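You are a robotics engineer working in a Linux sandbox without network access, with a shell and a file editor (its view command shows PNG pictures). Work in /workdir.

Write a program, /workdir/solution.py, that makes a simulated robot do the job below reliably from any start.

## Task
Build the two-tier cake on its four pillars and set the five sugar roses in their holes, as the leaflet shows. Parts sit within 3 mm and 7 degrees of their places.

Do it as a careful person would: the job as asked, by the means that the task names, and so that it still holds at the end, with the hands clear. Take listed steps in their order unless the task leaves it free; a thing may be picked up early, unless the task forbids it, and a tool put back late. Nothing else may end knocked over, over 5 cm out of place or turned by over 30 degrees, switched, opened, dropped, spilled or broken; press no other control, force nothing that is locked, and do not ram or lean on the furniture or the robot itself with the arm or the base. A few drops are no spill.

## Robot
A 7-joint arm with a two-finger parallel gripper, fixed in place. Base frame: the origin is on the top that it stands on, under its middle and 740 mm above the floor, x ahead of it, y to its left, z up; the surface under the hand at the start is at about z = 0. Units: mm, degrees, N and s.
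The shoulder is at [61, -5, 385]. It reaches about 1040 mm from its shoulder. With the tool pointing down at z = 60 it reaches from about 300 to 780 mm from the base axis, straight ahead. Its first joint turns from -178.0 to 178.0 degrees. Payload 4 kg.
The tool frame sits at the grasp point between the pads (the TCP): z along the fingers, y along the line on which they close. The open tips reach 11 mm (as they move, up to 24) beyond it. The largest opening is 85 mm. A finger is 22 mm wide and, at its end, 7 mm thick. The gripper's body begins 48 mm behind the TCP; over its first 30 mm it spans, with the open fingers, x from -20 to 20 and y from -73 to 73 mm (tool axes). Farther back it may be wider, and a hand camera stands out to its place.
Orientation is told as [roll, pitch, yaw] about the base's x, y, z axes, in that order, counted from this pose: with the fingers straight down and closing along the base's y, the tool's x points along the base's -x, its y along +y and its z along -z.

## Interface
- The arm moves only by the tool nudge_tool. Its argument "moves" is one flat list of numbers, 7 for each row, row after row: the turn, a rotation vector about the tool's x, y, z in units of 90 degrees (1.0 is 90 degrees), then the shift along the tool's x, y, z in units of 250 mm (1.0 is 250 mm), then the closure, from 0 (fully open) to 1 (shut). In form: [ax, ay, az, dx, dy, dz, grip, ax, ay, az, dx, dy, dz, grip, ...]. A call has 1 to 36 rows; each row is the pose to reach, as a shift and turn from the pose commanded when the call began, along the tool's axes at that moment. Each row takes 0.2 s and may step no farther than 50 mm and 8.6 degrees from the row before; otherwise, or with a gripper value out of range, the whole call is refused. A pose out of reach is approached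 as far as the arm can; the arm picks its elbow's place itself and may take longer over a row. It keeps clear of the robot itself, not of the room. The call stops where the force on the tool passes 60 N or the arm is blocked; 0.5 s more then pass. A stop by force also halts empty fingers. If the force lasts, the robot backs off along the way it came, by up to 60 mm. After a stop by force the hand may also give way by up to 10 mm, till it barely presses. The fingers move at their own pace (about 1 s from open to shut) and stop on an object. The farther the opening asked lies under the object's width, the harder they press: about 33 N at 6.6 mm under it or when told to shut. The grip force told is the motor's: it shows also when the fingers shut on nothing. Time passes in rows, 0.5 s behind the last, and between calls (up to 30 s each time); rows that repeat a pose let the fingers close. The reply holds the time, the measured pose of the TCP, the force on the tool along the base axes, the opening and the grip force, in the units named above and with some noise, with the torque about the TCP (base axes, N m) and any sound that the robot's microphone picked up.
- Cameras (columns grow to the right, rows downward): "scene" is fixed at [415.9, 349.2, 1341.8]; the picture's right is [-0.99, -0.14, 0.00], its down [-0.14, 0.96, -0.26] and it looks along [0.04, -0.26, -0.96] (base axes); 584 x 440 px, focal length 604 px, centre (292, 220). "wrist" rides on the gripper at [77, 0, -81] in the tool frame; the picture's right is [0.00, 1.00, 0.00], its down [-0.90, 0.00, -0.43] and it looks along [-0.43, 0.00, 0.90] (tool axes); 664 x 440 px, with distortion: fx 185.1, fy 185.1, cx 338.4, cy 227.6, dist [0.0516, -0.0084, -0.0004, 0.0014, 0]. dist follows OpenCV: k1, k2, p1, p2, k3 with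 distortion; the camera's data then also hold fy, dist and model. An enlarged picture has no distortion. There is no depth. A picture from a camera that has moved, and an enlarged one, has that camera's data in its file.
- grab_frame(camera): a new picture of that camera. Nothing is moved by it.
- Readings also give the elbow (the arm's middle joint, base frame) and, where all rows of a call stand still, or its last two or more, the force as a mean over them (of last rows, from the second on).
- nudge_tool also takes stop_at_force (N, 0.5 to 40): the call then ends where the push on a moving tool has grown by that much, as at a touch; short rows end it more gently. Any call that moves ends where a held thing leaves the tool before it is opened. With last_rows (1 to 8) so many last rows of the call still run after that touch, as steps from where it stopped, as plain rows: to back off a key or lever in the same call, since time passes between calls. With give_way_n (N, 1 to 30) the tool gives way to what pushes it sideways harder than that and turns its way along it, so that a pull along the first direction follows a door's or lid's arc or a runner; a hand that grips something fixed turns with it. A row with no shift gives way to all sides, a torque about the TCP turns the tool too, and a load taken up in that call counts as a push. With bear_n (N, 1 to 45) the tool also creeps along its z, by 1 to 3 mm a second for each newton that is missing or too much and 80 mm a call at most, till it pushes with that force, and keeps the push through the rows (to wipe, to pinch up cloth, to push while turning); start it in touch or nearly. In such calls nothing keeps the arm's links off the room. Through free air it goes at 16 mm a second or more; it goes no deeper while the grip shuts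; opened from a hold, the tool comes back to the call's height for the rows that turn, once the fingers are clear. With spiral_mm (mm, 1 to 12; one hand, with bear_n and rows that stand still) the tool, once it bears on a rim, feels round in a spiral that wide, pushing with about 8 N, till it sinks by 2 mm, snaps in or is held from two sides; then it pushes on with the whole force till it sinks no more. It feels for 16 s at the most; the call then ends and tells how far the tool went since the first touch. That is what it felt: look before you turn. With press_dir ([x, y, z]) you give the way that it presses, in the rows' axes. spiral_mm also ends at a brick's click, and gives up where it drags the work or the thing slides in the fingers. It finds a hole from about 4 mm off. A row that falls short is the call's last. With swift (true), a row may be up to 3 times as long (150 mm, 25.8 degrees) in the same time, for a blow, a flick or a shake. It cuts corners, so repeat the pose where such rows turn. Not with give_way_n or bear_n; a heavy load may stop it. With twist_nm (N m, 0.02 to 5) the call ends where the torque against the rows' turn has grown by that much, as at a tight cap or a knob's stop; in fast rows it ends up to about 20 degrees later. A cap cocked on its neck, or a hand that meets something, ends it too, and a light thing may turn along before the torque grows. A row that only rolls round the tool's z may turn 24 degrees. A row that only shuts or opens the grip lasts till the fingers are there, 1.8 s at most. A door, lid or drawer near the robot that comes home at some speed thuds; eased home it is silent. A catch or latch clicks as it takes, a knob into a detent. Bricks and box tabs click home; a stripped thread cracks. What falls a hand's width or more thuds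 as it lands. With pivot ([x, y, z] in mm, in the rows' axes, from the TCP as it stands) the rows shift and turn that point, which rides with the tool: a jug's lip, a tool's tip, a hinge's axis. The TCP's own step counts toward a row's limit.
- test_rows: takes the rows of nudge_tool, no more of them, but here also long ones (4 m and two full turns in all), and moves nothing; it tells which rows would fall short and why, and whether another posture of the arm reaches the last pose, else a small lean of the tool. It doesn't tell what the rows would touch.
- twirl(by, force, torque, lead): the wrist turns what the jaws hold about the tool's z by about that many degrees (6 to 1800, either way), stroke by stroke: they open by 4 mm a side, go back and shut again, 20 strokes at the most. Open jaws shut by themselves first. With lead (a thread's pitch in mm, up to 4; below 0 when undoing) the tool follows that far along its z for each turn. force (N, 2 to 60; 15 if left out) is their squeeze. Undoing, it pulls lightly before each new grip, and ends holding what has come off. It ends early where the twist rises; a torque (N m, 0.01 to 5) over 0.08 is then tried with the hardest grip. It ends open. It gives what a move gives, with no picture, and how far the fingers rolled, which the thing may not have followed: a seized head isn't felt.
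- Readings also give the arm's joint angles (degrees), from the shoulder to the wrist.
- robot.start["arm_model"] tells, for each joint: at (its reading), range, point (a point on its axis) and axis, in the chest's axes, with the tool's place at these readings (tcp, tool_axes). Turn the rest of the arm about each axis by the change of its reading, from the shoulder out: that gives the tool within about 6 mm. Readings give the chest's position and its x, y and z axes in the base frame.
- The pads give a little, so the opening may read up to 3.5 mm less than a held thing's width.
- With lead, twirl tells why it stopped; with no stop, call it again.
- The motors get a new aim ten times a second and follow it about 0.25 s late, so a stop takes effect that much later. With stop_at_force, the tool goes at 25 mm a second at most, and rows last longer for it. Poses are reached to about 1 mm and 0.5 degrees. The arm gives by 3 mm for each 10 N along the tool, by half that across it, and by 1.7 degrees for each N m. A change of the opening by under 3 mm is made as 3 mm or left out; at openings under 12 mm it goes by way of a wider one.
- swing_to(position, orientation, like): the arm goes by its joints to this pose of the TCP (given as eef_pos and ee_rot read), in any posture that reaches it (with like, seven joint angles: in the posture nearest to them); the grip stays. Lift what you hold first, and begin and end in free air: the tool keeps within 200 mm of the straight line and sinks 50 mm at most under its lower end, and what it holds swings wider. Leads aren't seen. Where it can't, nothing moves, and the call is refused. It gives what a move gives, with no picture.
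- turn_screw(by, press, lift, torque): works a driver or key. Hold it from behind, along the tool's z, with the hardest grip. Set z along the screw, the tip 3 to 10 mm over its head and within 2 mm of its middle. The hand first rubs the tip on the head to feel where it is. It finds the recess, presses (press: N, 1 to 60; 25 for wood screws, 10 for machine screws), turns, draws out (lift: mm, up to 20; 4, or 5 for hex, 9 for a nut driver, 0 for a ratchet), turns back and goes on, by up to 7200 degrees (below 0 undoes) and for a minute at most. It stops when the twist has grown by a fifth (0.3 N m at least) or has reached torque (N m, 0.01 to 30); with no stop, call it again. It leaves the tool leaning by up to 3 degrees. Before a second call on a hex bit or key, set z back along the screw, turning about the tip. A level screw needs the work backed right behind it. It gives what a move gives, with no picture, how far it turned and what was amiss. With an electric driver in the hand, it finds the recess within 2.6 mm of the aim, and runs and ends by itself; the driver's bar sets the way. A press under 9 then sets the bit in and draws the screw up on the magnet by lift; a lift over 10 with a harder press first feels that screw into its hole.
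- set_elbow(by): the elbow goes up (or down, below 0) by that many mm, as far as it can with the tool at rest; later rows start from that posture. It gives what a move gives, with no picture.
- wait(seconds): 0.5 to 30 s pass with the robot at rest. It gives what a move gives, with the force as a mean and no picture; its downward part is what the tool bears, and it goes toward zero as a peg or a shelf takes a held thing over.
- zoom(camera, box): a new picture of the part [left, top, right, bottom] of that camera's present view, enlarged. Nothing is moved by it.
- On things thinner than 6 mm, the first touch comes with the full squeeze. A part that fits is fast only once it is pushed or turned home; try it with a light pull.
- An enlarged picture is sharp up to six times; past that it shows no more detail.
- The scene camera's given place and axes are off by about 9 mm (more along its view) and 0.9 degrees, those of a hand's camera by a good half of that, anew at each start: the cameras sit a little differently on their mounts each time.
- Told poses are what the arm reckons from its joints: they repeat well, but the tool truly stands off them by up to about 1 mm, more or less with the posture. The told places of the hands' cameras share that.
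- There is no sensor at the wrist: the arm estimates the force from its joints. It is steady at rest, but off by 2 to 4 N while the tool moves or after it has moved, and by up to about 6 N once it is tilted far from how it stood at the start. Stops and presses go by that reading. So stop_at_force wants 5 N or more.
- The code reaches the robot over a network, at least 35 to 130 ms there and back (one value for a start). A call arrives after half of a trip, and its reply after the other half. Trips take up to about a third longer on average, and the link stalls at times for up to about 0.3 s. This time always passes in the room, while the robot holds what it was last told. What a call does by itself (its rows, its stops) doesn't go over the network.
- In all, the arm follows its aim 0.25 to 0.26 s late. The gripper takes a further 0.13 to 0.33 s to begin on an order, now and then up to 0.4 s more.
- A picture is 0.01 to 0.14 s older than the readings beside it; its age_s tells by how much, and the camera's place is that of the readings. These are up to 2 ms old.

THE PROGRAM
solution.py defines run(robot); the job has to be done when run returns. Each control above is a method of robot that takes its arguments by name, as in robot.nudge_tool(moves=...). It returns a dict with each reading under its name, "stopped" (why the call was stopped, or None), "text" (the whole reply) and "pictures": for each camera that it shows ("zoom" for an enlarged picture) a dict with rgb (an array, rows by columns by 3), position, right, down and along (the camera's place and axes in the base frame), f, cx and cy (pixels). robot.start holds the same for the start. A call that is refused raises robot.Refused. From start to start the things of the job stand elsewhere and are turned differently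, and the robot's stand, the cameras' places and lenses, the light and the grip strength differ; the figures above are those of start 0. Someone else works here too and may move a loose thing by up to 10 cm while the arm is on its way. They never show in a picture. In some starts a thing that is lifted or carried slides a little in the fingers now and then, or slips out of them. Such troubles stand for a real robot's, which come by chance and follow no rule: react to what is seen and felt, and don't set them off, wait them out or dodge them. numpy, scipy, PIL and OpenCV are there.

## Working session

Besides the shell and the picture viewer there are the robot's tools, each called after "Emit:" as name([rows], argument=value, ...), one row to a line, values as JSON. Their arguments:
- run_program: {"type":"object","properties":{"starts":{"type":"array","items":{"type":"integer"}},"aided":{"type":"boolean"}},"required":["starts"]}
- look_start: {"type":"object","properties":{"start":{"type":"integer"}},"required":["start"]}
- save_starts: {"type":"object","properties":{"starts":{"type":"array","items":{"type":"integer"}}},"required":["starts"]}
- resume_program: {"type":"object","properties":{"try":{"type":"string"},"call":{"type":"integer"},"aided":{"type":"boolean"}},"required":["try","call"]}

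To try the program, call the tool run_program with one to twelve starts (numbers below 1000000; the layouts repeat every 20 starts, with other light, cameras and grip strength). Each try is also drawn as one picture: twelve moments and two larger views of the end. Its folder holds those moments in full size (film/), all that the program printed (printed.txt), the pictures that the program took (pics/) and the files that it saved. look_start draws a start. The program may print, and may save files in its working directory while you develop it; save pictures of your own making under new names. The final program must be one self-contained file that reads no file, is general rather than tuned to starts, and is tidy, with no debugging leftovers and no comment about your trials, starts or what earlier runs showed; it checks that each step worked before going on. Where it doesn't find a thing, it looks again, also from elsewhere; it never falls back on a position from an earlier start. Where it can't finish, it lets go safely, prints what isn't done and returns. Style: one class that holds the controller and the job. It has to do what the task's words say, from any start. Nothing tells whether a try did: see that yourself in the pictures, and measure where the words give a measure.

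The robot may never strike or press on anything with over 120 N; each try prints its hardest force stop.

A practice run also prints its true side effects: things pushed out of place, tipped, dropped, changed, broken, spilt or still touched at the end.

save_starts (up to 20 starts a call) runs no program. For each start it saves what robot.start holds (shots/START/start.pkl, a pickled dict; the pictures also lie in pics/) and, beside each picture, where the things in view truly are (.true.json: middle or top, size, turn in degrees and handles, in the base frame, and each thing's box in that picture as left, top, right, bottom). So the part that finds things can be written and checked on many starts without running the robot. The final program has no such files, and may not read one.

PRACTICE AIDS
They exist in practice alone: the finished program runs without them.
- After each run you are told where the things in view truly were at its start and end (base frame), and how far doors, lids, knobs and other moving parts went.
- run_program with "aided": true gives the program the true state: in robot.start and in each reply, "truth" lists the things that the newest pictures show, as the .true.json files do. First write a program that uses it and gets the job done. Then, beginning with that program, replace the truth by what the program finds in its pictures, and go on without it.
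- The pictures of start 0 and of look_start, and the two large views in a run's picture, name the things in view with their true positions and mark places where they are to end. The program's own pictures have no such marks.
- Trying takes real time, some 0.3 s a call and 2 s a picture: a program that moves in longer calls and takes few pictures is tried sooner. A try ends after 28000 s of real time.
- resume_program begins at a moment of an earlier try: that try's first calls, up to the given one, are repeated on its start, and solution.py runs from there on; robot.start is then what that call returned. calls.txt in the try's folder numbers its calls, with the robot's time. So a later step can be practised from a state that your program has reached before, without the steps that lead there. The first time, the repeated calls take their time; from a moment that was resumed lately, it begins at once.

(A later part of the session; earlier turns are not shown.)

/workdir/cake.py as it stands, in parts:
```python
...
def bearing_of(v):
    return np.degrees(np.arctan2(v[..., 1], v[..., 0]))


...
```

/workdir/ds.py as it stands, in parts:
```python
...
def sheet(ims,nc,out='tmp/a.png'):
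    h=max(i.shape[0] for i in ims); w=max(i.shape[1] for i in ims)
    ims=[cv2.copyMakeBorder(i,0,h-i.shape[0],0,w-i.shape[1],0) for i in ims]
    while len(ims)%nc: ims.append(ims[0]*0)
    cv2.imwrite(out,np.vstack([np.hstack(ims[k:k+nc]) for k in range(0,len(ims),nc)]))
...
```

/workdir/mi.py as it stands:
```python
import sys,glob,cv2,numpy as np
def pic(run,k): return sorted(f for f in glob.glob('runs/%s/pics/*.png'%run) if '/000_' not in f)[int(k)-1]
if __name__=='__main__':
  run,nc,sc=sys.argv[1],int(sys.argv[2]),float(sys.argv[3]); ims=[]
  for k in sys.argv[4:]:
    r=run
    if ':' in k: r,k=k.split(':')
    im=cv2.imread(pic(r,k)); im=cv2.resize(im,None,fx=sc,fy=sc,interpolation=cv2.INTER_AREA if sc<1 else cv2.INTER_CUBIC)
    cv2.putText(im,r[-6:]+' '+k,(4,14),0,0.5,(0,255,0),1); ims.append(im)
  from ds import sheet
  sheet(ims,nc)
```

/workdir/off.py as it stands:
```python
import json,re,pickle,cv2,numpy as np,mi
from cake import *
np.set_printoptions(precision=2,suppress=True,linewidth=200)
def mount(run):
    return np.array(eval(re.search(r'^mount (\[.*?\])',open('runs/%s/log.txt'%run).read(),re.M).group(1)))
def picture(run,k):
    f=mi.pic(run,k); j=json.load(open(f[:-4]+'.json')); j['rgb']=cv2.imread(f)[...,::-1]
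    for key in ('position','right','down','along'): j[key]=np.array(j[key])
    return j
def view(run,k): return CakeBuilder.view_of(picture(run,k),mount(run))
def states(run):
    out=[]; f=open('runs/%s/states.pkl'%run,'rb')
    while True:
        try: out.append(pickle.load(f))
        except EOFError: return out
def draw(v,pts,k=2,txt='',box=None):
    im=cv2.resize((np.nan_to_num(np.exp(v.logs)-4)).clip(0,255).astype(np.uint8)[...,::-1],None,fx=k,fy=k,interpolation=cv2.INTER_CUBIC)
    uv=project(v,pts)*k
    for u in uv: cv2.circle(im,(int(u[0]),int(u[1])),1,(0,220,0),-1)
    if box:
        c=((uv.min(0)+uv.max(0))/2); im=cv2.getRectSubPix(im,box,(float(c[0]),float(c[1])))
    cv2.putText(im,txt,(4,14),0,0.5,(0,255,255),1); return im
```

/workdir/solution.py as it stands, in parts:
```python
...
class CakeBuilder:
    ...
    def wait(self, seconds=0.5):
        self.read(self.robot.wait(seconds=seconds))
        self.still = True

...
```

Emit:
run_program(starts=[60,61,63,65,67,69,70,72], aided=true)

```text
start 60: the program ran to its end; ended at 394 s after 308 calls; force stops 0; side effects: none; picture: runs/045_start60/film.png
truly, at the start (base frame, mm): large iced cake middle [422.0, 44.0, 50.0], turned 95.0 degrees; cake pillar middle [588.0, 82.0, 73.0], turned -179.0 degrees; cake pillar middle [590.0, 33.0, 73.0], turned -179.0 degrees; cake pillar middle [591.0, -19.0, 73.0], turned -179.0 degrees; cake pillar middle [591.0, -68.0, 73.0], turned -179.0 degrees; pink sugar rose middle [677.0, 149.0, 39.0], turned -179.0 degrees; pink sugar rose middle [680.0, -16.0, 39.0], turned -179.0 degrees; yellow sugar rose middle [678.0, 94.0, 39.0], turned -179.0 degrees; yellow sugar rose middle [681.0, -71.0, 39.0], turned -179.0 degrees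; small iced cake middle [224.0, 30.0, 74.0], turned -179.0 degrees; red sugar rose middle [679.0, 39.0, 42.0], turned -179.0 degrees; wooden pastry board middle [429.0, 34.0, 6.0], turned -179.0 degrees; pillar holder middle [589.0, 7.0, 29.0], turned -179.0 degrees; rose holder middle [679.0, 39.0, 25.0], turned -179.0 degrees
truly, at the end (base frame, mm): large iced cake middle [422.0, 44.0, 50.0], turned 95.0 degrees; pink sugar rose middle [483.0, 49.0, 88.0], turned 94.0 degrees; yellow sugar rose middle [417.0, 105.0, 88.0], turned -176.0 degrees; small iced cake middle [421.0, 45.0, 169.0], turned -176.0 degrees; red sugar rose middle [421.0, 45.0, 203.0], turned 136.0 degrees; wooden pastry board middle [429.0, 34.0, 6.0], turned -179.0 degrees; pillar holder middle [590.0, 7.0, 29.0], turned -179.0 degrees; beech riser middle [224.0, 30.0, 28.0], turned -179.0 degrees; rose holder middle [679.0, 39.0, 25.0], turned -179.0 degrees; tiered cake leaflet middle [499.0, -300.0, 133.0], turned 179.0 degrees
The cake is built.
t 393.6 calls 308 pics 71

start 61: the program ran to its end; ended at 379 s after 279 calls; force stops 0; side effects: none; picture: runs/045_start61/film.png
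truly, at the start (base frame, mm): large iced cake middle [492.0, 54.0, 50.0], turned 177.0 degrees; cake pillar middle [657.0, 119.0, 73.0], turned 177.0 degrees; cake pillar middle [655.0, 70.0, 73.0], turned 177.0 degrees; cake pillar middle [651.0, 18.0, 73.0], turned 177.0 degrees; cake pillar middle [648.0, -31.0, 73.0], turned 177.0 degrees; pink sugar rose middle [750.0, 178.0, 39.0], turned 177.0 degrees; pink sugar rose middle [740.0, 14.0, 39.0], turned 177.0 degrees; yellow sugar rose middle [747.0, 123.0, 39.0], turned 177.0 degrees; yellow sugar rose middle [737.0, -41.0, 39.0], turned 177.0 degrees; small iced cake middle [290.0, 96.0, 74.0], turned 177.0 degrees; red sugar rose middle [744.0, 69.0, 42.0], turned 177.0 degrees; tiered cake leaflet middle [546.0, -236.0, 133.0], turned 178.0 degrees; pillar holder middle [652.0, 44.0, 29.0], turned 177.0 degrees; wooden pastry board middle [494.0, 83.0, 6.0], turned 177.0 degrees
truly, at the end (base frame, mm): large iced cake middle [492.0, 54.0, 50.0], turned 177.0 degrees; cake pillar middle [469.0, 81.0, 92.0], turned 42.0 degrees; cake pillar middle [465.0, 29.0, 92.0], turned 132.0 degrees; cake pillar middle [519.0, 77.0, 92.0], turned 130.0 degrees; cake pillar middle [516.0, 27.0, 92.0], turned 42.0 degrees; pink sugar rose middle [431.0, 57.0, 88.0], turned 87.0 degrees; pink sugar rose middle [554.0, 50.0, 88.0], turned 86.0 degrees; yellow sugar rose middle [496.0, 115.0, 88.0], turned -168.0 degrees; yellow sugar rose middle [489.0, -8.0, 88.0], turned 177.0 degrees; small iced cake middle [290.0, 98.0, 74.0], turned -174.0 degrees; red sugar rose middle [744.0, 69.0, 42.0], turned 177.0 degrees; wooden pastry board middle [494.0, 83.0, 6.0], turned 177.0 degrees; pillar holder middle [655.0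, 44.0, 29.0], turned 176.0 degrees; beech riser middle [289.0, 97.0, 28.0], turned 177.0 degrees; tiered cake leaflet middle [546.0, -236.0, 133.0], turned 178.0 degrees; rose holder middle [745.0, 69.0, 25.0], turned 177.0 degrees
truly, parts that move: door lever turns from 0 (shut) to 40 (open) degrees: -0 at the start, -0 to -0 on the way, -0 at the end
SLID 197 yellow rose [-2.4 -0.7  0.7] tilt 3 est err [-0.1  0.2  1.7]
SLID 201 yellow rose [-2.6 -0.9 -0.7] tilt 3 est err [0.9 0.7 1.2]
SLID 223 yellow rose [-2.8  0.1  1.3] tilt 0 est err [0.5 0.8 1.8]
STOP 271 365.5 [289.9, 96.2, 208.8] 76.0 2.6 [0.3, 0.4, 0.2] stopped in row 10: the held 
Stopped: the small tier could not be seated. Not done: small tier, red rose.
t 378.7 calls 279 pics 61

start 63: the program ran to its end; ended at 397 s after 299 calls; force stops 0; side effects: none; picture: runs/045_start63/film.png
truly, at the start (base frame, mm): large iced cake middle [447.0, 97.0, 50.0], turned -11.0 degrees; cake pillar middle [615.0, 118.0, 73.0], turned 178.0 degrees; cake pillar middle [614.0, 69.0, 73.0], turned 178.0 degrees; cake pillar middle [612.0, 17.0, 73.0], turned 178.0 degrees; cake pillar middle [610.0, -32.0, 73.0], turned 178.0 degrees; pink sugar rose middle [707.0, 180.0, 39.0], turned 178.0 degrees; pink sugar rose middle [701.0, 15.0, 39.0], turned 178.0 degrees; yellow sugar rose middle [705.0, 125.0, 39.0], turned 178.0 degrees; yellow sugar rose middle [700.0, -40.0, 39.0], turned 178.0 degrees; small iced cake middle [248.0, 85.0, 74.0], turned 178.0 degrees; red sugar rose middle [703.0, 70.0, 42.0], turned 178.0 degrees; pillar holder middle [612.0, 43.0, 29.0], turned 178.0 degrees; wooden pastry board middle [453.0, 78.0, 6.0], turned 178.0 degrees; rose holder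 middle [703.0, 70.0, 25.0], turned 178.0 degrees; tiered cake leaflet middle [461.0, -260.0, 133.0], turned -179.0 degrees; beech riser middle [248.0, 85.0, 28.0], turned 178.0 degrees
truly, at the end (base frame, mm): large iced cake middle [447.0, 97.0, 50.0], turned -12.0 degrees; cake pillar middle [427.0, 126.0, 92.0], turned 33.0 degrees; cake pillar middle [417.0, 77.0, 92.0], turned 123.0 degrees; pink sugar rose middle [387.0, 109.0, 88.0], turned 78.0 degrees; pink sugar rose middle [507.0, 84.0, 88.0], turned 78.0 degrees; yellow sugar rose middle [460.0, 157.0, 88.0], turned 168.0 degrees; yellow sugar rose middle [435.0, 36.0, 88.0], turned 168.0 degrees; small iced cake middle [447.0, 96.0, 169.0], turned 169.0 degrees; red sugar rose middle [447.0, 96.0, 203.0], turned 133.0 degrees; wooden pastry board middle [453.0, 78.0, 6.0], turned 178.0 degrees; pillar holder middle [613.0, 43.0, 29.0], turned 178.0 degrees; beech riser middle [248.0, 85.0, 28.0], turned 178.0 degrees; rose holder middle [703.0, 70.0, 25.0], turned 178.0 degrees; tiered cake leaflet middle [461.0, -260.0, 133.0], turned -179.0 degrees
The cake is built.
t 396.8 calls 299 pics 68

start 65: the program ran to its end; ended at 401 s after 325 calls; force stops 0; side effects: none; picture: runs/045_start65/film.png
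truly, at the start (base frame, mm): large iced cake middle [444.0, -46.0, 50.0], turned -178.0 degrees; cake pillar middle [601.0, 35.0, 73.0], turned -178.0 degrees; cake pillar middle [604.0, -14.0, 73.0], turned -178.0 degrees; cake pillar middle [606.0, -66.0, 73.0], turned -178.0 degrees; cake pillar middle [607.0, -115.0, 73.0], turned -178.0 degrees; pink sugar rose middle [689.0, 103.0, 39.0], turned -178.0 degrees; pink sugar rose middle [695.0, -62.0, 39.0], turned -178.0 degrees; yellow sugar rose middle [691.0, 48.0, 39.0], turned -178.0 degrees; yellow sugar rose middle [697.0, -117.0, 39.0], turned -178.0 degrees; small iced cake middle [238.0, -23.0, 74.0], turned -178.0 degrees; red sugar rose middle [693.0, -7.0, 42.0], turned -178.0 degrees; pillar holder middle [604.0, -40.0, 29.0], turned -178.0 degrees; tiered cake leaflet middle [341.0, -330.0, 133.0], turned -177.0 degrees; wooden pastry board middle [443.0, -16.0, 6.0], turned -178.0 degrees; rose holder middle [693.0, -7.0, 25.0], turned -178.0 degrees; beech riser middle [238.0, -23.0, 28.0], turned -178.0 degrees
truly, at the end (base frame, mm): large iced cake middle [444.0, -45.0, 50.0], turned -178.0 degrees; pink sugar rose middle [382.0, -47.0, 88.0], turned 92.0 degrees; pink sugar rose middle [506.0, -43.0, 88.0], turned 92.0 degrees; yellow sugar rose middle [442.0, 16.0, 88.0], turned -178.0 degrees; small iced cake middle [444.0, -46.0, 169.0], turned -178.0 degrees; red sugar rose middle [443.0, -46.0, 203.0], turned 137.0 degrees; wooden pastry board middle [443.0, -16.0, 6.0], turned -178.0 degrees; pillar holder middle [607.0, -40.0, 29.0], turned -178.0 degrees; beech riser middle [238.0, -22.0, 28.0], turned -178.0 degrees; tiered cake leaflet middle [341.0, -330.0, 133.0],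 turned -177.0 degrees; rose holder middle [694.0, -7.0, 25.0], turned -178.0 degrees
The cake is built.
t 400.6 calls 325 pics 74

start 67: the program ran to its end; ended at 413 s after 323 calls; force stops 0; side effects: none; picture: runs/045_start67/film.png
truly, at the start (base frame, mm): large iced cake middle [488.0, -69.0, 50.0], turned -178.0 degrees; cake pillar middle [645.0, 12.0, 73.0], turned -178.0 degrees; cake pillar middle [648.0, -37.0, 73.0], turned -178.0 degrees; cake pillar middle [650.0, -89.0, 73.0], turned -178.0 degrees; cake pillar middle [651.0, -138.0, 73.0], turned -178.0 degrees; pink sugar rose middle [732.0, 81.0, 39.0], turned -178.0 degrees; pink sugar rose middle [739.0, -84.0, 39.0], turned -178.0 degrees; yellow sugar rose middle [735.0, 26.0, 39.0], turned -178.0 degrees; yellow sugar rose middle [741.0, -139.0, 39.0], turned -178.0 degrees; small iced cake middle [282.0, -47.0, 74.0], turned -178.0 degrees; red sugar rose middle [737.0, -29.0, 42.0], turned -178.0 degrees; wooden pastry board middle [487.0, -39.0, 6.0], turned -178.0 degrees; beech riser middle [282.0, -47.0, 28.0], turned -178.0 degrees; pillar holder middle [648.0, -63.0, 29.0], turned -178.0 degrees
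truly, at the end (base frame, mm): large iced cake middle [488.0, -70.0, 50.0], turned -178.0 degrees; cake pillar middle [513.0, -44.0, 92.0], turned 176.0 degrees; pink sugar rose middle [549.0, -68.0, 88.0], turned 90.0 degrees; yellow sugar rose middle [486.0, -9.0, 88.0], turned -180.0 degrees; small iced cake middle [487.0, -70.0, 169.0], turned -180.0 degrees; red sugar rose middle [487.0, -70.0, 203.0], turned 137.0 degrees; wooden pastry board middle [487.0, -39.0, 6.0], turned -178.0 degrees; pillar holder middle [650.0, -63.0, 29.0], turned -178.0 degrees; tiered cake leaflet middle [514.0, -333.0, 133.0], turned -180.0 degrees; beech riser middle [282.0, -47.0, 28.0], turned -178.0 degrees; rose holder middle [737.0, -29.0, 25.0], turned -178.0 degrees
SLID 193 pink rose [-1.7  1.2  0.1] tilt 3 est err [-0.1  2.   1.7]
The cake is built.
t 413.2 calls 323 pics 76

start 69: the program ran to its end; ended at 347 s after 275 calls; force stops 0; side effects: none; picture: runs/045_start69/film.png
truly, at the start (base frame, mm): large iced cake middle [489.0, 43.0, 50.0], turned 178.0 degrees; cake pillar middle [652.0, 111.0, 73.0], turned 178.0 degrees; cake pillar middle [651.0, 62.0, 73.0], turned 178.0 degrees; cake pillar middle [648.0, 10.0, 73.0], turned 178.0 degrees; cake pillar middle [646.0, -39.0, 73.0], turned 178.0 degrees; pink sugar rose middle [745.0, 172.0, 39.0], turned 178.0 degrees; pink sugar rose middle [738.0, 7.0, 39.0], turned 178.0 degrees; yellow sugar rose middle [742.0, 117.0, 39.0], turned 178.0 degrees; yellow sugar rose middle [735.0, -48.0, 39.0], turned 178.0 degrees; small iced cake middle [285.0, 81.0, 74.0], turned 178.0 degrees; red sugar rose middle [740.0, 62.0, 42.0], turned 178.0 degrees; tiered cake leaflet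 middle [446.0, -243.0, 133.0], turned -177.0 degrees
truly, at the end (base frame, mm): large iced cake middle [489.0, 42.0, 50.0], turned 177.0 degrees; cake pillar middle [517.0, 67.0, 92.0], turned 133.0 degrees; pink sugar rose middle [428.0, 45.0, 88.0], turned 86.0 degrees; pink sugar rose middle [551.0, 40.0, 88.0], turned 100.0 degrees; yellow sugar rose middle [493.0, 104.0, 88.0], turned 178.0 degrees; small iced cake middle [485.0, 39.0, 173.0], turned -178.0 degrees; wooden pastry board middle [490.0, 73.0, 6.0], turned 178.0 degrees; pillar holder middle [651.0, 36.0, 29.0], turned 177.0 degrees; beech riser middle [285.0, 81.0, 28.0], turned 178.0 degrees; tiered cake leaflet middle [446.0, -243.0, 133.0], turned -177.0 degrees; rose holder middle [741.0, 62.0, 25.0], turned 178.0 degrees
SLID 42 pillar [0.5 0.9 4.8] tilt 0 est err [0.4 0.8 0.8]
SLID 194 yellow rose [-2.7 -1.3  0.8] tilt 3 est err [ 0.4 -0.3  0.3]
SLID 195 yellow rose [-2.7 -1.3  0.8] tilt 3 est err [ 0.6 -0.   0.3]
SLID 199 yellow rose [-2.5 -0.5  0.7] tilt 3 est err [-0.2  0.3  0.7]
SLID 267 small tier [2.3 0.9 7. ] tilt 1 est err [0.9 0.5 1. ]
Stopped: the small tier could not be seated. Not done: small tier, red rose.
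t 347.1 calls 275 pics 63

start 70: the program ran to its end; ended at 388 s after 300 calls; force stops 0; side effects: none; picture: runs/045_start70/film.png
truly, at the start (base frame, mm): large iced cake middle [464.0, 53.0, 50.0], turned -180.0 degrees; cake pillar middle [623.0, 129.0, 73.0], turned -180.0 degrees; cake pillar middle [625.0, 80.0, 73.0], turned -180.0 degrees; cake pillar middle [624.0, 28.0, 73.0], turned -180.0 degrees; cake pillar middle [624.0, -21.0, 73.0], turned -180.0 degrees; pink sugar rose middle [713.0, 194.0, 39.0], turned -180.0 degrees; pink sugar rose middle [714.0, 29.0, 39.0], turned -180.0 degrees; yellow sugar rose middle [713.0, 139.0, 39.0], turned -180.0 degrees; yellow sugar rose middle [714.0, -26.0, 39.0], turned -180.0 degrees; small iced cake middle [258.0, 83.0, 74.0], turned -180.0 degrees; red sugar rose middle [713.0, 84.0, 42.0], turned -180.0 degrees; wooden pastry board middle [463.0, 83.0, 6.0], turned -180.0 degrees; pillar holder middle [624.0, 54.0, 29.0], turned -180.0 degrees
truly, at the end (base frame, mm): large iced cake middle [464.0, 53.0, 50.0], turned -180.0 degrees; pink sugar rose middle [402.0, 52.0, 88.0], turned 90.0 degrees; pink sugar rose middle [526.0, 54.0, 88.0], turned 90.0 degrees; yellow sugar rose middle [464.0, 114.0, 88.0], turned -178.0 degrees; small iced cake middle [463.0, 53.0, 169.0], turned -180.0 degrees; red sugar rose middle [463.0, 54.0, 203.0], turned 136.0 degrees; wooden pastry board middle [463.0, 83.0, 6.0], turned -180.0 degrees; pillar holder middle [625.0, 54.0, 29.0], turned 180.0 degrees; beech riser middle [258.0, 82.0, 28.0], turned -180.0 degrees; tiered cake leaflet middle [507.0, -232.0, 133.0], turned -177.0 degrees; rose holder middle [715.0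, 84.0, 25.0], turned -180.0 degrees
SLID 173 pink rose [-0.6  0.6  1.1] tilt 3 est err [0.1 0.1 1.5]
The cake is built.
t 387.9 calls 300 pics 68

start 72: the program ran to its end; ended at 410 s after 319 calls; force stops 0; side effects: none; picture: runs/045_start72/film.png
truly, at the start (base frame, mm): large iced cake middle [487.0, -33.0, 50.0], turned 167.0 degrees; cake pillar middle [656.0, -34.0, 73.0], turned 176.0 degrees; cake pillar middle [654.0, -83.0, 73.0], turned 176.0 degrees; cake pillar middle [650.0, -135.0, 73.0], turned 176.0 degrees; cake pillar middle [646.0, -184.0, 73.0], turned 176.0 degrees; pink sugar rose middle [751.0, 24.0, 39.0], turned 176.0 degrees; pink sugar rose middle [739.0, -140.0, 39.0], turned 176.0 degrees; yellow sugar rose middle [747.0, -31.0, 39.0], turned 176.0 degrees; yellow sugar rose middle [735.0, -195.0, 39.0], turned 176.0 degrees; small iced cake middle [289.0, -54.0, 74.0], turned 176.0 degrees; red sugar rose middle [743.0, -86.0, 42.0], turned 176.0 degrees; tiered cake leaflet middle [582.0, -391.0, 133.0], turned 173.0 degrees; wooden pastry board middle [494.0, -68.0, 6.0], turned 176.0 degrees; beech riser middle [289.0, -54.0, 28.0], turned 176.0 degrees; pillar holder middle [651.0, -109.0, 29.0], turned 176.0 degrees
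truly, at the end (base frame, mm): large iced cake middle [488.0, -33.0, 50.0], turned 167.0 degrees; pink sugar rose middle [428.0, -20.0, 88.0], turned 76.0 degrees; pink sugar rose middle [548.0, -47.0, 88.0], turned 77.0 degrees; yellow sugar rose middle [501.0, 26.0, 88.0], turned 167.0 degrees; small iced cake middle [487.0, -33.0, 169.0], turned 167.0 degrees; red sugar rose middle [487.0, -33.0, 203.0], turned 131.0 degrees; wooden pastry board middle [494.0, -68.0, 6.0], turned 176.0 degrees; pillar holder middle [655.0, -109.0, 29.0], turned 176.0 degrees; beech riser middle [289.0, -53.0, 28.0], turned 176.0 degrees; rose holder middle [745.0, -86.0, 25.0], turned 176.0 degrees; tiered cake leaflet middle [582.0, -391.0, 133.0], turned 173.0 degrees
SLID 155 pink rose [-2.3  0.3  0.8] tilt 3 est err [1.2 0.9 1.3]
The cake is built.
t 410.2 calls 319 pics 72
```

```bash
cd /workdir && sed -n '/^pins/,$p' runs/045_start61/log.txt | cut -c1-135; echo; sed -n '/^pins/,$p' runs/045_start69/log.txt | cut -c1-135; echo; sed -n '/^next.*pillar/,/^held/p' runs/045_start69/log.txt | head -16 | cut -c1-135;  grep -h "^pins" runs/045_*/log.txt
```

```text
pins 251 [ 0.6 -0.6] -0.3
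    252 nudge_tool 337.8 [289.7, 95.4, 190.9] 85.2 0.2 [0.2, -0.6, -1.3] 
    253 nudge_tool 338.9 [290.0, 95.7, 136.9] 85.2 0.1 [-0.3, 0.9, -1.0] 
spot_tier 255 pic 59 [290.   95.6  44.8] (array([-0. , -0.4,  0.8]), 0, 177.0)
    256 nudge_tool 341.4 [290.0, 95.7, 125.1] 85.2 0.0 [-1.1, 1.1, 1.2] 
    257 nudge_tool 344.0 [289.6, 95.9, 86.8] 85.2 0.0 [0.9, 2.3, 1.1] 
lower 257 left 0.5 [289.6  95.9  86.8]
    258 nudge_tool 345.4 [290.4, 96.4, 88.2] 72.0 6.3 [0.6, 1.9, 5.6] 
    265 nudge_tool 356.3 [289.4, 95.6, 92.3] 71.2 3.3 [-0.8, 0.6, -3.9] 
held 270 pic 60 small tier d 1.4 [16.7  0.4 39.7] [-0.6 -0.4] err [0.8 0.6 1.1] 0 71.2
grip_tier 270 True 71.2 3.4
    271 nudge_tool 365.5 [289.9, 96.2, 208.8] 76.0 2.6 [0.3, 0.4, 0.2] stopped in row 10: the held thing left the tool; the command
STOP 271 365.5 [289.9, 96.2, 208.8] 76.0 2.6 [0.3, 0.4, 0.2] stopped in row 10: the held 
    272 nudge_tool 366.3 [289.9, 96.2, 208.8] 70.8 0.0 [0.5, 0.4, -0.5] 
    273 nudge_tool 370.5 [492.8, 53.3, 207.6] 70.8 0.0 [-0.2, 1.7, 0.2] 
    274 nudge_tool 371.5 [492.6, 53.2, 208.4] 76.8 0.0 [-1.1, 1.7, 0.2] 
    275 nudge_tool 372.7 [492.5, 53.2, 208.3] 84.8 0.0 [-0.7, 1.4, 0.2] 
    276 nudge_tool 375.9 [492.3, 53.9, 258.5] 84.8 0.1 [-0.4, 1.9, 0.1] 
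spot_tier 278 pic 61 None 
    279 nudge_tool 378.7 [492.4, 53.4, 330.7] 84.8 0.1 [-0.2, 1.0, 0.5] 

pins 249 [ 1.4 -0.7] -0.9
    250 nudge_tool 311.7 [286.5, 84.9, 189.2] 84.8 0.0 [-1.2, -2.1, 1.6] 
    251 nudge_tool 312.6 [287.2, 84.8, 137.8] 84.8 0.0 [-2.5, -1.8, 0.9] 
spot_tier 253 pic 60 [286.6  81.9  45.2] (array([1.6, 0.9, 1.2]), 0, 178.0)
    254 nudge_tool 314.9 [286.8, 81.7, 125.8] 84.8 0.2 [-1.3, -0.6, 0.8] 
    255 nudge_tool 317.4 [286.9, 82.5, 87.4] 84.8 0.0 [-0.3, -1.2, -0.6] 
lower 255 left 0.7 [286.9  82.5  87.4]
    256 nudge_tool 319.5 [287.4, 82.5, 88.4] 72.0 5.6 [1.5, -0.3, 3.7] 
    259 nudge_tool 323.8 [286.6, 81.9, 91.6] 71.3 3.4 [0.2, -3.6, -3.9] 
held 263 pic 61 small tier d 1.9 [16.3  1.  39.7] [-0.8 -0.7] err [1.2 1.  1.5] 0 71.3
grip_tier 263 True 71.3 3.0
    264 nudge_tool 331.3 [286.9, 82.5, 209.6] 71.3 3.5 [-1.3, -2.3, -3.2] 
    265 nudge_tool 335.4 [489.6, 42.6, 207.8] 71.3 3.0 [-2.2, -1.2, -3.6] 
held 267 pic 62 small tier d 0.5 [18.2  1.  45.6] [0.3 0.3] err [0.9 0.5 1. ] 1 71.3
SLID 267 small tier [2.3 0.9 7. ] tilt 1 est err [0.9 0.5 1. ]
    268 nudge_tool 337.6 [490.6, 43.5, 208.1] 71.3 3.1 [-1.9, -1.1, -3.0] 
    269 nudge_tool 338.7 [490.3, 42.9, 197.4] 71.3 3.2 [-0.8, -2.2, -2.6] 
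    270 nudge_tool 339.8 [490.4, 42.7, 197.1] 77.6 1.8 [-0.3, -3.0, -0.6] 
    271 nudge_tool 341.0 [490.5, 43.1, 198.3] 85.1 0.0 [-1.5, -2.6, 1.1] 
    272 nudge_tool 344.1 [490.4, 43.6, 248.0] 85.1 0.2 [-1.2, -0.5, 0.5] 
spot_tier 274 pic 63 None 
    275 nudge_tool 347.1 [489.8, 43.8, 330.6] 85.1 0.0 [-0.4, -2.3, -0.3] 

next 28 pillar [653.6 112.2  18.5] {'pink rose': 2, 'yellow rose': 2, 'red rose': 1, 'pillar': 3}
    29 nudge_tool 44.5 [653.8, 112.4, 189.6] 37.6 0.0 [-1.7, -0.6, 2.3] 
    30 nudge_tool 45.4 [653.2, 112.6, 162.6] 37.6 0.0 [-3.3, -1.6, -0.3] 
    33 nudge_tool 47.5 [652.8, 111.2, 162.7] 37.6 0.1 [-3.3, -1.9, 0.2] 
    34 nudge_tool 50.6 [653.0, 111.7, 97.7] 37.6 0.0 [-2.4, -2.2, 1.5] 
lower 34 left 0.8 [653.  111.7  97.7]
    35 nudge_tool 52.0 [653.0, 111.7, 97.8] 17.3 26.2 [-2.1, -2.0, 1.1] 
    36 nudge_tool 53.5 [652.7, 111.9, 138.2] 16.7 26.2 [-1.7, -1.6, 0.6] 
fetch 36 pillar True 16.7
    37 nudge_tool 55.2 [652.2, 111.5, 244.8] 16.7 27.0 [-1.5, -0.4, 1.3] 
    38 nudge_tool 58.0 [546.0, 103.3, 256.0] 16.7 26.8 [-1.1, -1.7, 1.4] 
    39 nudge_tool 60.3 [440.0, 95.1, 265.2] 16.7 26.2 [-1.5, -1.4, 2.4] 
held 42 pic 11 pillar d 0.4 [-0.1 -0.4 83.3] [ 0.5 -0.1] err [0.4 0.8 0.8] 0 16.7
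next 52 pillar [653.4  63.2  18.5] {'pink rose': 2, 'yellow rose': 2, 'red rose': 1, 'pillar': 2}
    53 nudge_tool 75.6 [559.2, 66.3, 190.5] 37.3 0.1 [-1.5, -1.6, 1.2] 
    54 nudge_tool 78.5 [654.1, 62.7, 190.3] 37.3 0.2 [-1.4, -1.5, 1.1] 
pins 258 [-1.5 -1. ] -0.5
pins 251 [ 0.6 -0.6] -0.3
pins 249 [-0.6 -1.2] 0.4
pins 273 [-0.2  0.2] 0.1
pins 270 [ 1.1 -0.8] -0.4
pins 249 [ 1.4 -0.7] -0.9
pins 249 [-0.2  0.2] 0.1
pins 258 [0.7 0. ] 0.6
```

```bash
cd /workdir && grep -h "^tier" runs/045_*/log.txt; python3 - <<'E'
from off import *
for s in (60,61,63,65,67,69,70,72):
  for st in states('045_start%d'%s):
    if st['kind']=='small tier':
        print(s,st['pic'],st['tcp'],'%.1f'%bearing_of(st['axes'][:,0]),[(t['name'][:5],t['centre'],t['yaw'],t['tilt']) for t in st['truth'] if 'iced' in t['name']])
E
python3 mi.py 045_start69 2 1 62 63; grep -c . runs/045_start69/calls.txt; sed -n '269,272p' runs/045_start69/calls.txt | cut -c1-250
```

```text
tier 252 [223.   29.5  45.3] [-1.  -0.5  1.3] feet err -0.9
tier 245 [290.1  95.   45.3] [ 0.1 -1.   1.3] feet err -1.5
tier 243 [249.2  84.8  45.5] [ 1.2 -0.2  1.5] feet err -0.0
tier 266 [238.7 -22.8  45.8] [0.7 0.2 1.8] feet err 0.4
tier 263 [284.  -43.5  45.8] [2.  3.5 1.8] feet err -0.8
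tier 243 [287.4  85.   45.6] [2.4 4.  1.6] feet err -1.1
tier 243 [258.1  82.9  45.5] [ 0.1 -0.1  1.5] feet err 0.3
tier 251 [291.  -54.4  45.1] [ 2.  -0.4  1.1] feet err 0.4
60 63 [222.7  29.3  91.8] 45.4 [('large', [422.0, 44.0, 50.0], 95.0, 0), ('small', [223.0, 29.0, 77.0], -179.0, 0)]
60 64 [421.   43.2 208.5] 49.5 [('large', [422.0, 44.0, 50.0], 95.0, 0), ('small', [422.0, 43.0, 194.0], -175.0, 0)]
61 60 [289.5  95.6  92.2] 40.5 [('large', [492.0, 54.0, 50.0], 177.0, 0), ('small', [289.0, 95.0, 78.0], 177.0, 0)]
63 60 [248.9  85.1  91.8] 42.7 [('large', [447.0, 97.0, 50.0], -12.0, 0), ('small', [249.0, 85.0, 77.0], 178.0, 0)]
63 61 [446.7  96.  208.5] 33.8 [('large', [447.0, 97.0, 50.0], -12.0, 0), ('small', [446.0, 96.0, 194.0], 169.0, 0)]
65 66 [238.1 -22.   92.3] -42.6 [('large', [444.0, -46.0, 50.0], -178.0, 0), ('small', [238.0, -22.0, 78.0], -178.0, 0)]
65 67 [443.3 -46.2 207.3] -42.9 [('large', [444.0, -46.0, 50.0], -178.0, 0), ('small', [443.0, -46.0, 193.0], -179.0, 0)]
67 68 [282.3 -46.4  92.4] -43.8 [('large', [488.0, -69.0, 50.0], -178.0, 0), ('small', [282.0, -47.0, 77.0], -178.0, 0)]
67 69 [488.7 -70.1 209.5] -43.3 [('large', [488.0, -69.0, 50.0], -178.0, 0), ('small', [488.0, -71.0, 194.0], -177.0, 0)]
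69 61 [286.6  81.9  91.5] 42.0 [('large', [489.0, 43.0, 50.0], 178.0, 0), ('small', [286.0, 80.0, 77.0], 178.0, 0)]
69 62 [489.9  42.9 208.1] 42.0 [('large', [489.0, 43.0, 50.0], 178.0, 0), ('small', [489.0, 41.0, 188.0], 178.0, 1)]
70 60 [259.4  82.7  92.2] 45.3 [('large', [464.0, 53.0, 50.0], -180.0, 0), ('small', [258.0, 81.0, 78.0], -180.0, 0)]
70 61 [464.4  53.7 207.6] 45.2 [('large', [464.0, 53.0, 50.0], -180.0, 0), ('small', [463.0, 52.0, 193.0], -180.0, 1)]
72 64 [290.7 -54.2  91.8] -48.4 [('large', [487.0, -34.0, 50.0], 167.0, 0), ('small', [289.0, -53.0, 78.0], 176.0, 0)]
72 65 [488.  -35.9 208.6] -57.5 [('large', [487.0, -34.0, 50.0], 167.0, 0), ('small', [486.0, -34.0, 194.0], 167.0, 1)]
275
269 338.7 s nudge_tool
270 339.8 s nudge_tool
271 341.0 s nudge_tool
272 344.1 s nudge_tool
```

View /workdir/tmp/a.png

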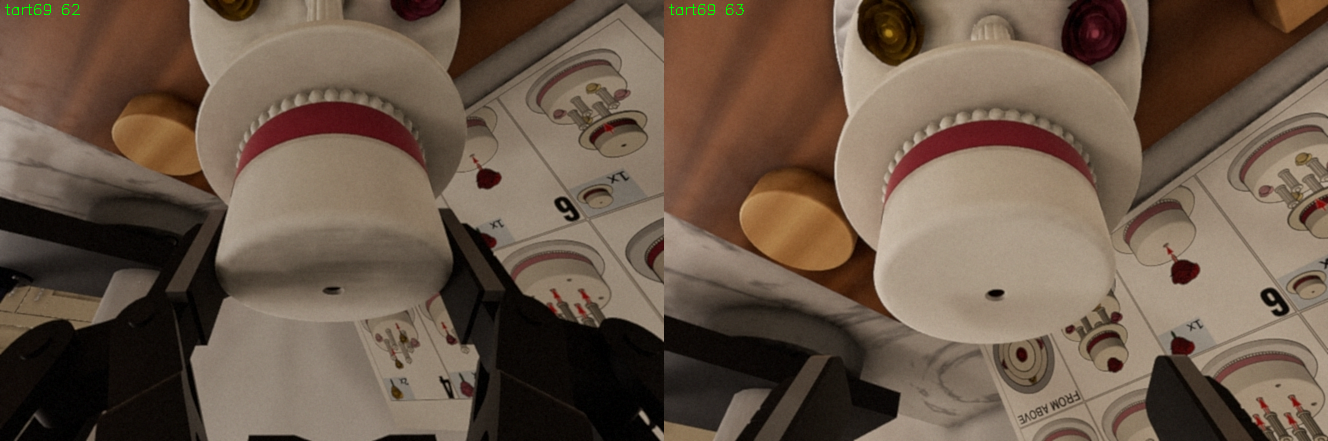

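```bash
cd /workdir && cat > exp_lower.py <<'E'
import numpy as np
from scipy.spatial.transform import Rotation
TOOL_DOWN = np.diag([-1.0, 1.0, -1.0])
OFF = np.array([0., 0, 0])
def run(robot):
    r = robot.start; A = Rotation.from_euler('xyz', r['ee_rot'], degrees=True).as_matrix() @ TOOL_DOWN
    def go(d, w, n=1):
        s = np.array(d, float) @ A / 250
        return robot.nudge_tool(moves=[float(v) for k in range(1, n + 1) for v in (0, 0, 0, *(s * k / n), 1 - w / 85.2)])
    def show(tag, r):
        w = robot.wait(seconds=0.5); p = robot.zoom(camera='wrist', box=[200, 100, 470, 400])
        print(tag, w['eef_pos'], w['width'], w['grasp_force'], w['contact_force'], (r['stopped'] or '')[:30], [(t['centre'], t['yaw'], t['tilt']) for t in p['truth'] if 'iced' in t['name']])
    show('start', go(OFF, 70.5))
    show('-10', go([0, 0, -10], 70.5, 3))
    for k in range(4): show('-3', go([0, 0, -2.7], 70.5, 2))
    show('77', go([0, 0, 0], 77)); show('85', go([0, 0, 0], 85.2)); show('up', go([0, 0, 50], 85.2, 12))
E
cp exp_lower.py solution.py
```

```text
(no output)
```

Emit:
resume_program(try="045_start69", call=268, aided=true)

```text
start 69: the program ran to its end; ended at 359 s after 27 calls; force stops 0; side effects: none; picture: runs/046_start69/film.png
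truly, at the start (base frame, mm): large iced cake middle [489.0, 43.0, 50.0], turned 178.0 degrees; cake pillar middle [652.0, 111.0, 73.0], turned 178.0 degrees; cake pillar middle [651.0, 62.0, 73.0], turned 178.0 degrees; cake pillar middle [648.0, 10.0, 73.0], turned 178.0 degrees; cake pillar middle [646.0, -39.0, 73.0], turned 178.0 degrees; pink sugar rose middle [745.0, 172.0, 39.0], turned 178.0 degrees; pink sugar rose middle [738.0, 7.0, 39.0], turned 178.0 degrees; yellow sugar rose middle [742.0, 117.0, 39.0], turned 178.0 degrees; yellow sugar rose middle [735.0, -48.0, 39.0], turned 178.0 degrees; small iced cake middle [285.0, 81.0, 74.0], turned 178.0 degrees; red sugar rose middle [740.0, 62.0, 42.0], turned 178.0 degrees; tiered cake leaflet middle [446.0, -243.0, 133.0], turned -177.0 degrees
truly, at the end (base frame, mm): large iced cake middle [489.0, 42.0, 50.0], turned 178.0 degrees; pink sugar rose middle [427.0, 44.0, 88.0], turned 87.0 degrees; pink sugar rose middle [550.0, 41.0, 88.0], turned 101.0 degrees; yellow sugar rose middle [491.0, 104.0, 88.0], turned 177.0 degrees; small iced cake middle [489.0, 42.0, 169.0], turned 178.0 degrees; red sugar rose middle [741.0, 62.0, 42.0], turned 178.0 degrees; wooden pastry board middle [490.0, 73.0, 6.0], turned 178.0 degrees; pillar holder middle [651.0, 36.0, 29.0], turned 177.0 degrees; beech riser middle [285.0, 81.0, 28.0], turned 178.0 degrees; tiered cake leaflet middle [446.0, -243.0, 133.0], turned -177.0 degrees; rose holder middle [741.0, 62.0, 25.0], turned 178.0 degrees
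start [490.4, 43.4, 208.2] 71.3 2.9 [-1.9, -1.0, -3.0]  [([489.0, 43.0, 50.0], 178.0, 0), ([489.0, 41.0, 188.0], 178.0, 1)]
-10 [490.1, 42.8, 198.7] 71.3 3.4 [-1.5, -1.9, -2.2]  [([489.0, 43.0, 50.0], 178.0, 0), ([489.0, 41.0, 178.0], 178.0, 1)]
-3 [490.3, 42.9, 197.0] 71.6 4.0 [-2.1, -2.5, 0.8]  [([489.0, 43.0, 50.0], 178.0, 0), ([489.0, 41.0, 177.0], 178.0, 1)]
-3 [490.8, 42.9, 194.3] 71.6 4.2 [-1.8, -1.9, 1.8]  [([489.0, 43.0, 49.0], 178.0, 0), ([489.0, 41.0, 175.0], 178.0, 1)]
-3 [490.4, 43.5, 191.6] 71.6 4.8 [-1.0, -2.7, 2.1]  [([489.0, 43.0, 48.0], 178.0, 0), ([489.0, 42.0, 172.0], 178.0, 1)]
-3 [490.4, 43.5, 189.4] 71.6 4.5 [-0.6, -2.5, 2.8]  [([489.0, 43.0, 47.0], 178.0, 0), ([489.0, 42.0, 170.0], 179.0, 2)]
77 [490.6, 43.4, 189.7] 77.6 1.6 [-0.4, -3.9, 2.3]  [([489.0, 42.0, 49.0], 178.0, 0), ([490.0, 42.0, 169.0], 178.0, 0)]
85 [490.5, 43.4, 189.6] 85.1 0.1 [-0.8, -3.6, 1.1]  [([489.0, 42.0, 50.0], 178.0, 0), ([489.0, 42.0, 169.0], 178.0, 0)]
up [490.2, 43.1, 238.1] 85.1 0.1 [-0.7, -2.1, 1.7]  [([489.0, 42.0, 50.0], 178.0, 0), ([489.0, 42.0, 169.0], 178.0, 0)]
```

```bash
cd /workdir && cat > exp_lower.py <<'E'
import numpy as np
from scipy.spatial.transform import Rotation
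TOOL_DOWN = np.diag([-1.0, 1.0, -1.0])
def run(robot):
    r = robot.start; A = Rotation.from_euler('xyz', r['ee_rot'], degrees=True).as_matrix() @ TOOL_DOWN
    pos = np.zeros(3)
    def path(pts, w=70.5):
        nonlocal pos
        r = robot.nudge_tool(moves=[float(v) for p in pts for v in (0, 0, 0, *((np.array(p) - pos) @ A / 250), 1 - w / 85.2)]); pos = np.array(pts[-1], float)
        if r['stopped']: print(r['stopped'][:60])
        return r
    def go(p, n=1, w=70.5): return path([pos + (np.array(p) - pos) * k / n for k in range(1, n + 1)], w)
    def show():
        w = robot.wait(seconds=0.5); p = robot.zoom(camera='wrist', box=[200, 100, 470, 400])
        a, b = [t for t in p['truth'] if 'iced' in t['name']]
        return '%s z%d t%d y%d F%.1f w%.1f |' % (np.subtract(b['centre'], a['centre']).astype(int), a['centre'][2], b['tilt'], b['yaw'] - a['yaw'], w['contact_force'][2], w['width'])
    for off in ((0, 2), (2, 2), (3.2, 2), (-2, 0), (0, 5.5), (-3.5, 4)):
        o = np.array([*off, 0.]); go(o, 2); go(o + [0, 0, -9], 3); out = [show()]
        go(o + [0, 0, -14.5], 3); out.append(show())
        a = np.arange(1, 25) * np.pi / 4; rad = 3 * np.sin(np.arange(1, 25) / 24 * np.pi)
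        path(o + np.c_[rad * np.cos(a), rad * np.sin(a), -14.5 + 0 * a]); out.append(show())
        go(o + [0, 0, -19], 3); out.append(show())
        print(*out); go(o, 6)
E
cp exp_lower.py solution.py
```

```text
(no output)
```

Emit:
resume_program(try="045_start69", call=268, aided=true)

```text
start 69: the program ran to its end; ended at 429 s after 84 calls; force stops 0; side effects: tier upper is still touched; picture: runs/047_start69/film.png
truly, at the start (base frame, mm): large iced cake middle [489.0, 43.0, 50.0], turned 178.0 degrees; cake pillar middle [652.0, 111.0, 73.0], turned 178.0 degrees; cake pillar middle [651.0, 62.0, 73.0], turned 178.0 degrees; cake pillar middle [648.0, 10.0, 73.0], turned 178.0 degrees; cake pillar middle [646.0, -39.0, 73.0], turned 178.0 degrees; pink sugar rose middle [745.0, 172.0, 39.0], turned 178.0 degrees; pink sugar rose middle [738.0, 7.0, 39.0], turned 178.0 degrees; yellow sugar rose middle [742.0, 117.0, 39.0], turned 178.0 degrees; yellow sugar rose middle [735.0, -48.0, 39.0], turned 178.0 degrees; small iced cake middle [285.0, 81.0, 74.0], turned 178.0 degrees; red sugar rose middle [740.0, 62.0, 42.0], turned 178.0 degrees; tiered cake leaflet middle [446.0, -243.0, 133.0], turned -177.0 degrees
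truly, at the end (base frame, mm): large iced cake middle [491.0, 41.0, 50.0], turned 177.0 degrees; cake pillar middle [467.0, 68.0, 92.0], turned 40.0 degrees; cake pillar middle [517.0, 65.0, 92.0], turned 160.0 degrees; pink sugar rose middle [429.0, 44.0, 88.0], turned 86.0 degrees; pink sugar rose middle [552.0, 38.0, 88.0], turned 100.0 degrees; yellow sugar rose middle [495.0, 102.0, 88.0], turned 177.0 degrees; small iced cake middle [485.0, 42.0, 185.0], turned 169.0 degrees; wooden pastry board middle [490.0, 73.0, 6.0], turned 178.0 degrees; pillar holder middle [651.0, 36.0, 29.0], turned 177.0 degrees; beech riser middle [285.0, 81.0, 28.0], turned 178.0 degrees; tiered cake leaflet middle [446.0, -243.0, 133.0], turned -177.0 degrees; rose holder middle [741.0, 62.0, 25.0], turned 178.0 degrees
[  0   0 130] z50 t1 y0 F-3.2 w71.3 | [  1   1 127] z50 t1 y0 F2.6 w71.6 | [  1   1 124] z50 t3 y-1 F-3.2 w71.3 | [  2   1 122] z50 t4 y-1 F3.9 w72.0 |
[  3   1 129] z50 t3 y-1 F-2.8 w71.3 | [  3   1 126] z49 t4 y-1 F1.4 w71.6 | [  2   1 126] z49 t4 y-2 F-0.2 w71.6 | [  2   1 124] z48 t4 y-2 F0.7 w72.0 |
[  3   1 129] z50 t3 y-2 F-3.0 w71.3 | [  3   1 126] z49 t3 y-2 F1.0 w71.6 | [  4   0 126] z49 t5 y-3 F1.0 w71.6 | [  4   0 124] z47 t7 y-5 F2.5 w72.0 |
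[ -1  -2 129] z50 t4 y-5 F-2.6 w71.3 | [  0  -2 126] z48 t3 y-5 F1.2 w71.6 | [  0   0 125] z50 t5 y-8 F-3.8 w71.3 | [  1  -1 124] z49 t6 y-6 F0.4 w71.3 |
stopped in row 18: the held thing left the tool; the command
[  2   5 131] z50 t6 y-6 F-2.9 w71.3 | [  2   5 127] z49 t2 y-7 F0.1 w71.6 | [ -1   7 123] z50 t5 y-8 F-1.3 w71.3 | [ -2   6 121] z50 t3 y-7 F2.9 w71.6 |
stopped in row 14: the held thing left the tool; the command
[ -5   4 130] z50 t4 y-7 F-4.8 w71.3 | [ -5   4 124] z50 t2 y-7 F-3.8 w71.3 | [ -6   1 121] z50 t1 y-7 F-2.9 w71.3 | [ -6   2 120] z49 t0 y-8 F2.5 w71.6 |
```

```bash
cd /workdir && cat > solution.py <<'E'
def run(robot):
    robot.grab_frame(camera='wrist')
    robot.zoom(camera='wrist', box=[140, 0, 540, 265])
E
```

```text
(no output)
```

Emit:
resume_program(try="045_start69", call=268)

```text
start 69: the program ran to its end; ended at 338 s after 2 calls; force stops 0; side effects: tier upper is still touched; picture: runs/048_start69/film.png
truly, at the start (base frame, mm): large iced cake middle [489.0, 43.0, 50.0], turned 178.0 degrees; cake pillar middle [652.0, 111.0, 73.0], turned 178.0 degrees; cake pillar middle [651.0, 62.0, 73.0], turned 178.0 degrees; cake pillar middle [648.0, 10.0, 73.0], turned 178.0 degrees; cake pillar middle [646.0, -39.0, 73.0], turned 178.0 degrees; pink sugar rose middle [745.0, 172.0, 39.0], turned 178.0 degrees; pink sugar rose middle [738.0, 7.0, 39.0], turned 178.0 degrees; yellow sugar rose middle [742.0, 117.0, 39.0], turned 178.0 degrees; yellow sugar rose middle [735.0, -48.0, 39.0], turned 178.0 degrees; small iced cake middle [285.0, 81.0, 74.0], turned 178.0 degrees; red sugar rose middle [740.0, 62.0, 42.0], turned 178.0 degrees; tiered cake leaflet middle [446.0, -243.0, 133.0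], turned -177.0 degrees
truly, at the end (base frame, mm): large iced cake middle [489.0, 43.0, 50.0], turned 178.0 degrees; cake pillar middle [465.0, 69.0, 92.0], turned 43.0 degrees; cake pillar middle [516.0, 67.0, 92.0], turned 131.0 degrees; pink sugar rose middle [427.0, 45.0, 88.0], turned 86.0 degrees; pink sugar rose middle [551.0, 40.0, 88.0], turned 100.0 degrees; yellow sugar rose middle [492.0, 105.0, 88.0], turned 178.0 degrees; small iced cake middle [489.0, 41.0, 188.0], turned 178.0 degrees; wooden pastry board middle [490.0, 73.0, 6.0], turned 178.0 degrees; pillar holder middle [651.0, 36.0, 29.0], turned 177.0 degrees; beech riser middle [285.0, 81.0, 28.0], turned 178.0 degrees; tiered cake leaflet middle [446.0, -243.0, 133.0], turned -177.0 degrees; rose holder middle [741.0, 62.0, 25.0], turned 178.0 degrees
```

```bash
cd /workdir && ls runs/048_start69/pics | tail -4; python3 -c "
import cv2,glob
from ds import sheet
sheet([cv2.imread(f) for f in sorted(glob.glob('runs/048_start69/pics/*.png'))[-2:]],2)"
```

```text
307_wrist.json
307_wrist.png
308_zoom.json
308_zoom.png
```

View /workdir/tmp/a.png

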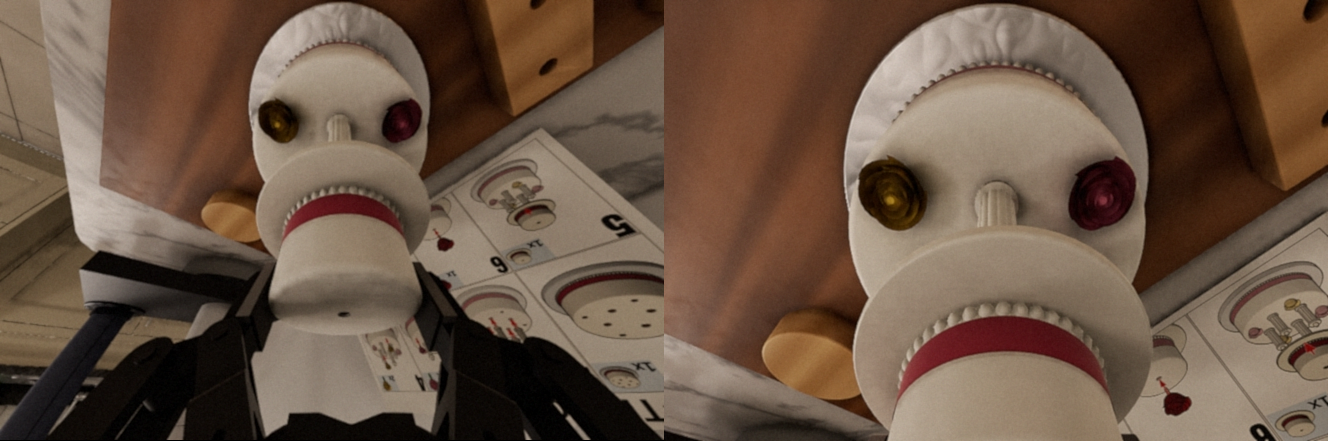

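```bash
cd /workdir && grep -l "left the tool\|the held" runs/*/printed.txt | tr '\n' ' '; grep -h -o "stopped in row [0-9]*: the held.*" runs/*/printed.txt | awk '{print length($0), $0}' | sort -rn | head -2 | cut -c1-300; for r in 037 039 040 041; do echo == $r; head -c 900 runs/${r}_start0/printed.txt; done
```

```text
runs/009_start7/printed.txt runs/010_start7/printed.txt runs/011_start7/printed.txt runs/025_start22/printed.txt runs/025_start39/printed.txt runs/026_start0/printed.txt runs/027_start0/printed.txt runs/028_start0/printed.txt runs/029_start0/printed.txt runs/030_start0/printed.txt runs/031_start0/printed.txt runs/032_start0/printed.txt runs/033_start0/printed.txt runs/035_start0/printed.txt runs/036_start0/printed.txt runs/045_start61/printed.txt runs/047_start69/printed.txt 156 stopped in row 4: the held thing left the tool; the commanded pose is now the measured one [223.5  30.4 117.7] [224.  31. 122.] 73.2 11.6 [-0.2, -1.5, -1.8]
155 stopped in row 4: the held thing left the tool; the commanded pose is now the measured one [222.4  31.3 121.9] [223.  31. 122.] 79.2 0.0 [-0.6, -1.1, -0.1]
== 037
0 (0, 1.5, 0)
over 70.8 3.9 | [420.0, 44.0, 188.0] -175.0 0
low 70.8 3.7 | [421.0, 45.0, 177.0] -175.0 0
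open 77.5 1.8 | [420.0, 44.0, 169.0] -177.0 0
up 85.2 0.0 | [423.0, 46.0, 169.0] -176.0 0
== 039
2 (-1.5, 1, -2)
over 70.8 4.1 | [420.0, 43.0, 187.0] -177.0 0
low 70.8 3.5 | [420.0, 43.0, 178.0] -177.0 0
open 77.5 2.0 | [420.0, 43.0, 172.0] -174.0 3
up 85.2 0.0 | [422.0, 44.0, 169.0] -175.0 0
== 040
3 (0, -2.2, 0)
over 70.8 4.0 | [424.0, 42.0, 188.0] -175.0 0
low 70.8 3.6 | [423.0, 42.0, 177.0] -175.0 0
open 77.5 2.5 | [423.0, 43.0, 170.0] -174.0 2
up 85.2 0.0 | [424.0, 43.0, 169.0] -175.0 0
== 041
4 (2, 2, 0)
over 71.3 3.4 | [421.0, 46.0, 187.0] -175.0 0
low 71.3 3.3 | [422.0, 46.0, 177.0] -174.0 0
open 78.0 2.9 | [420.0, 44.0, 169.0] -175.0 0
up 85.2 0.1 | [421.0, 45.0, 169.0] -174.0 0
```

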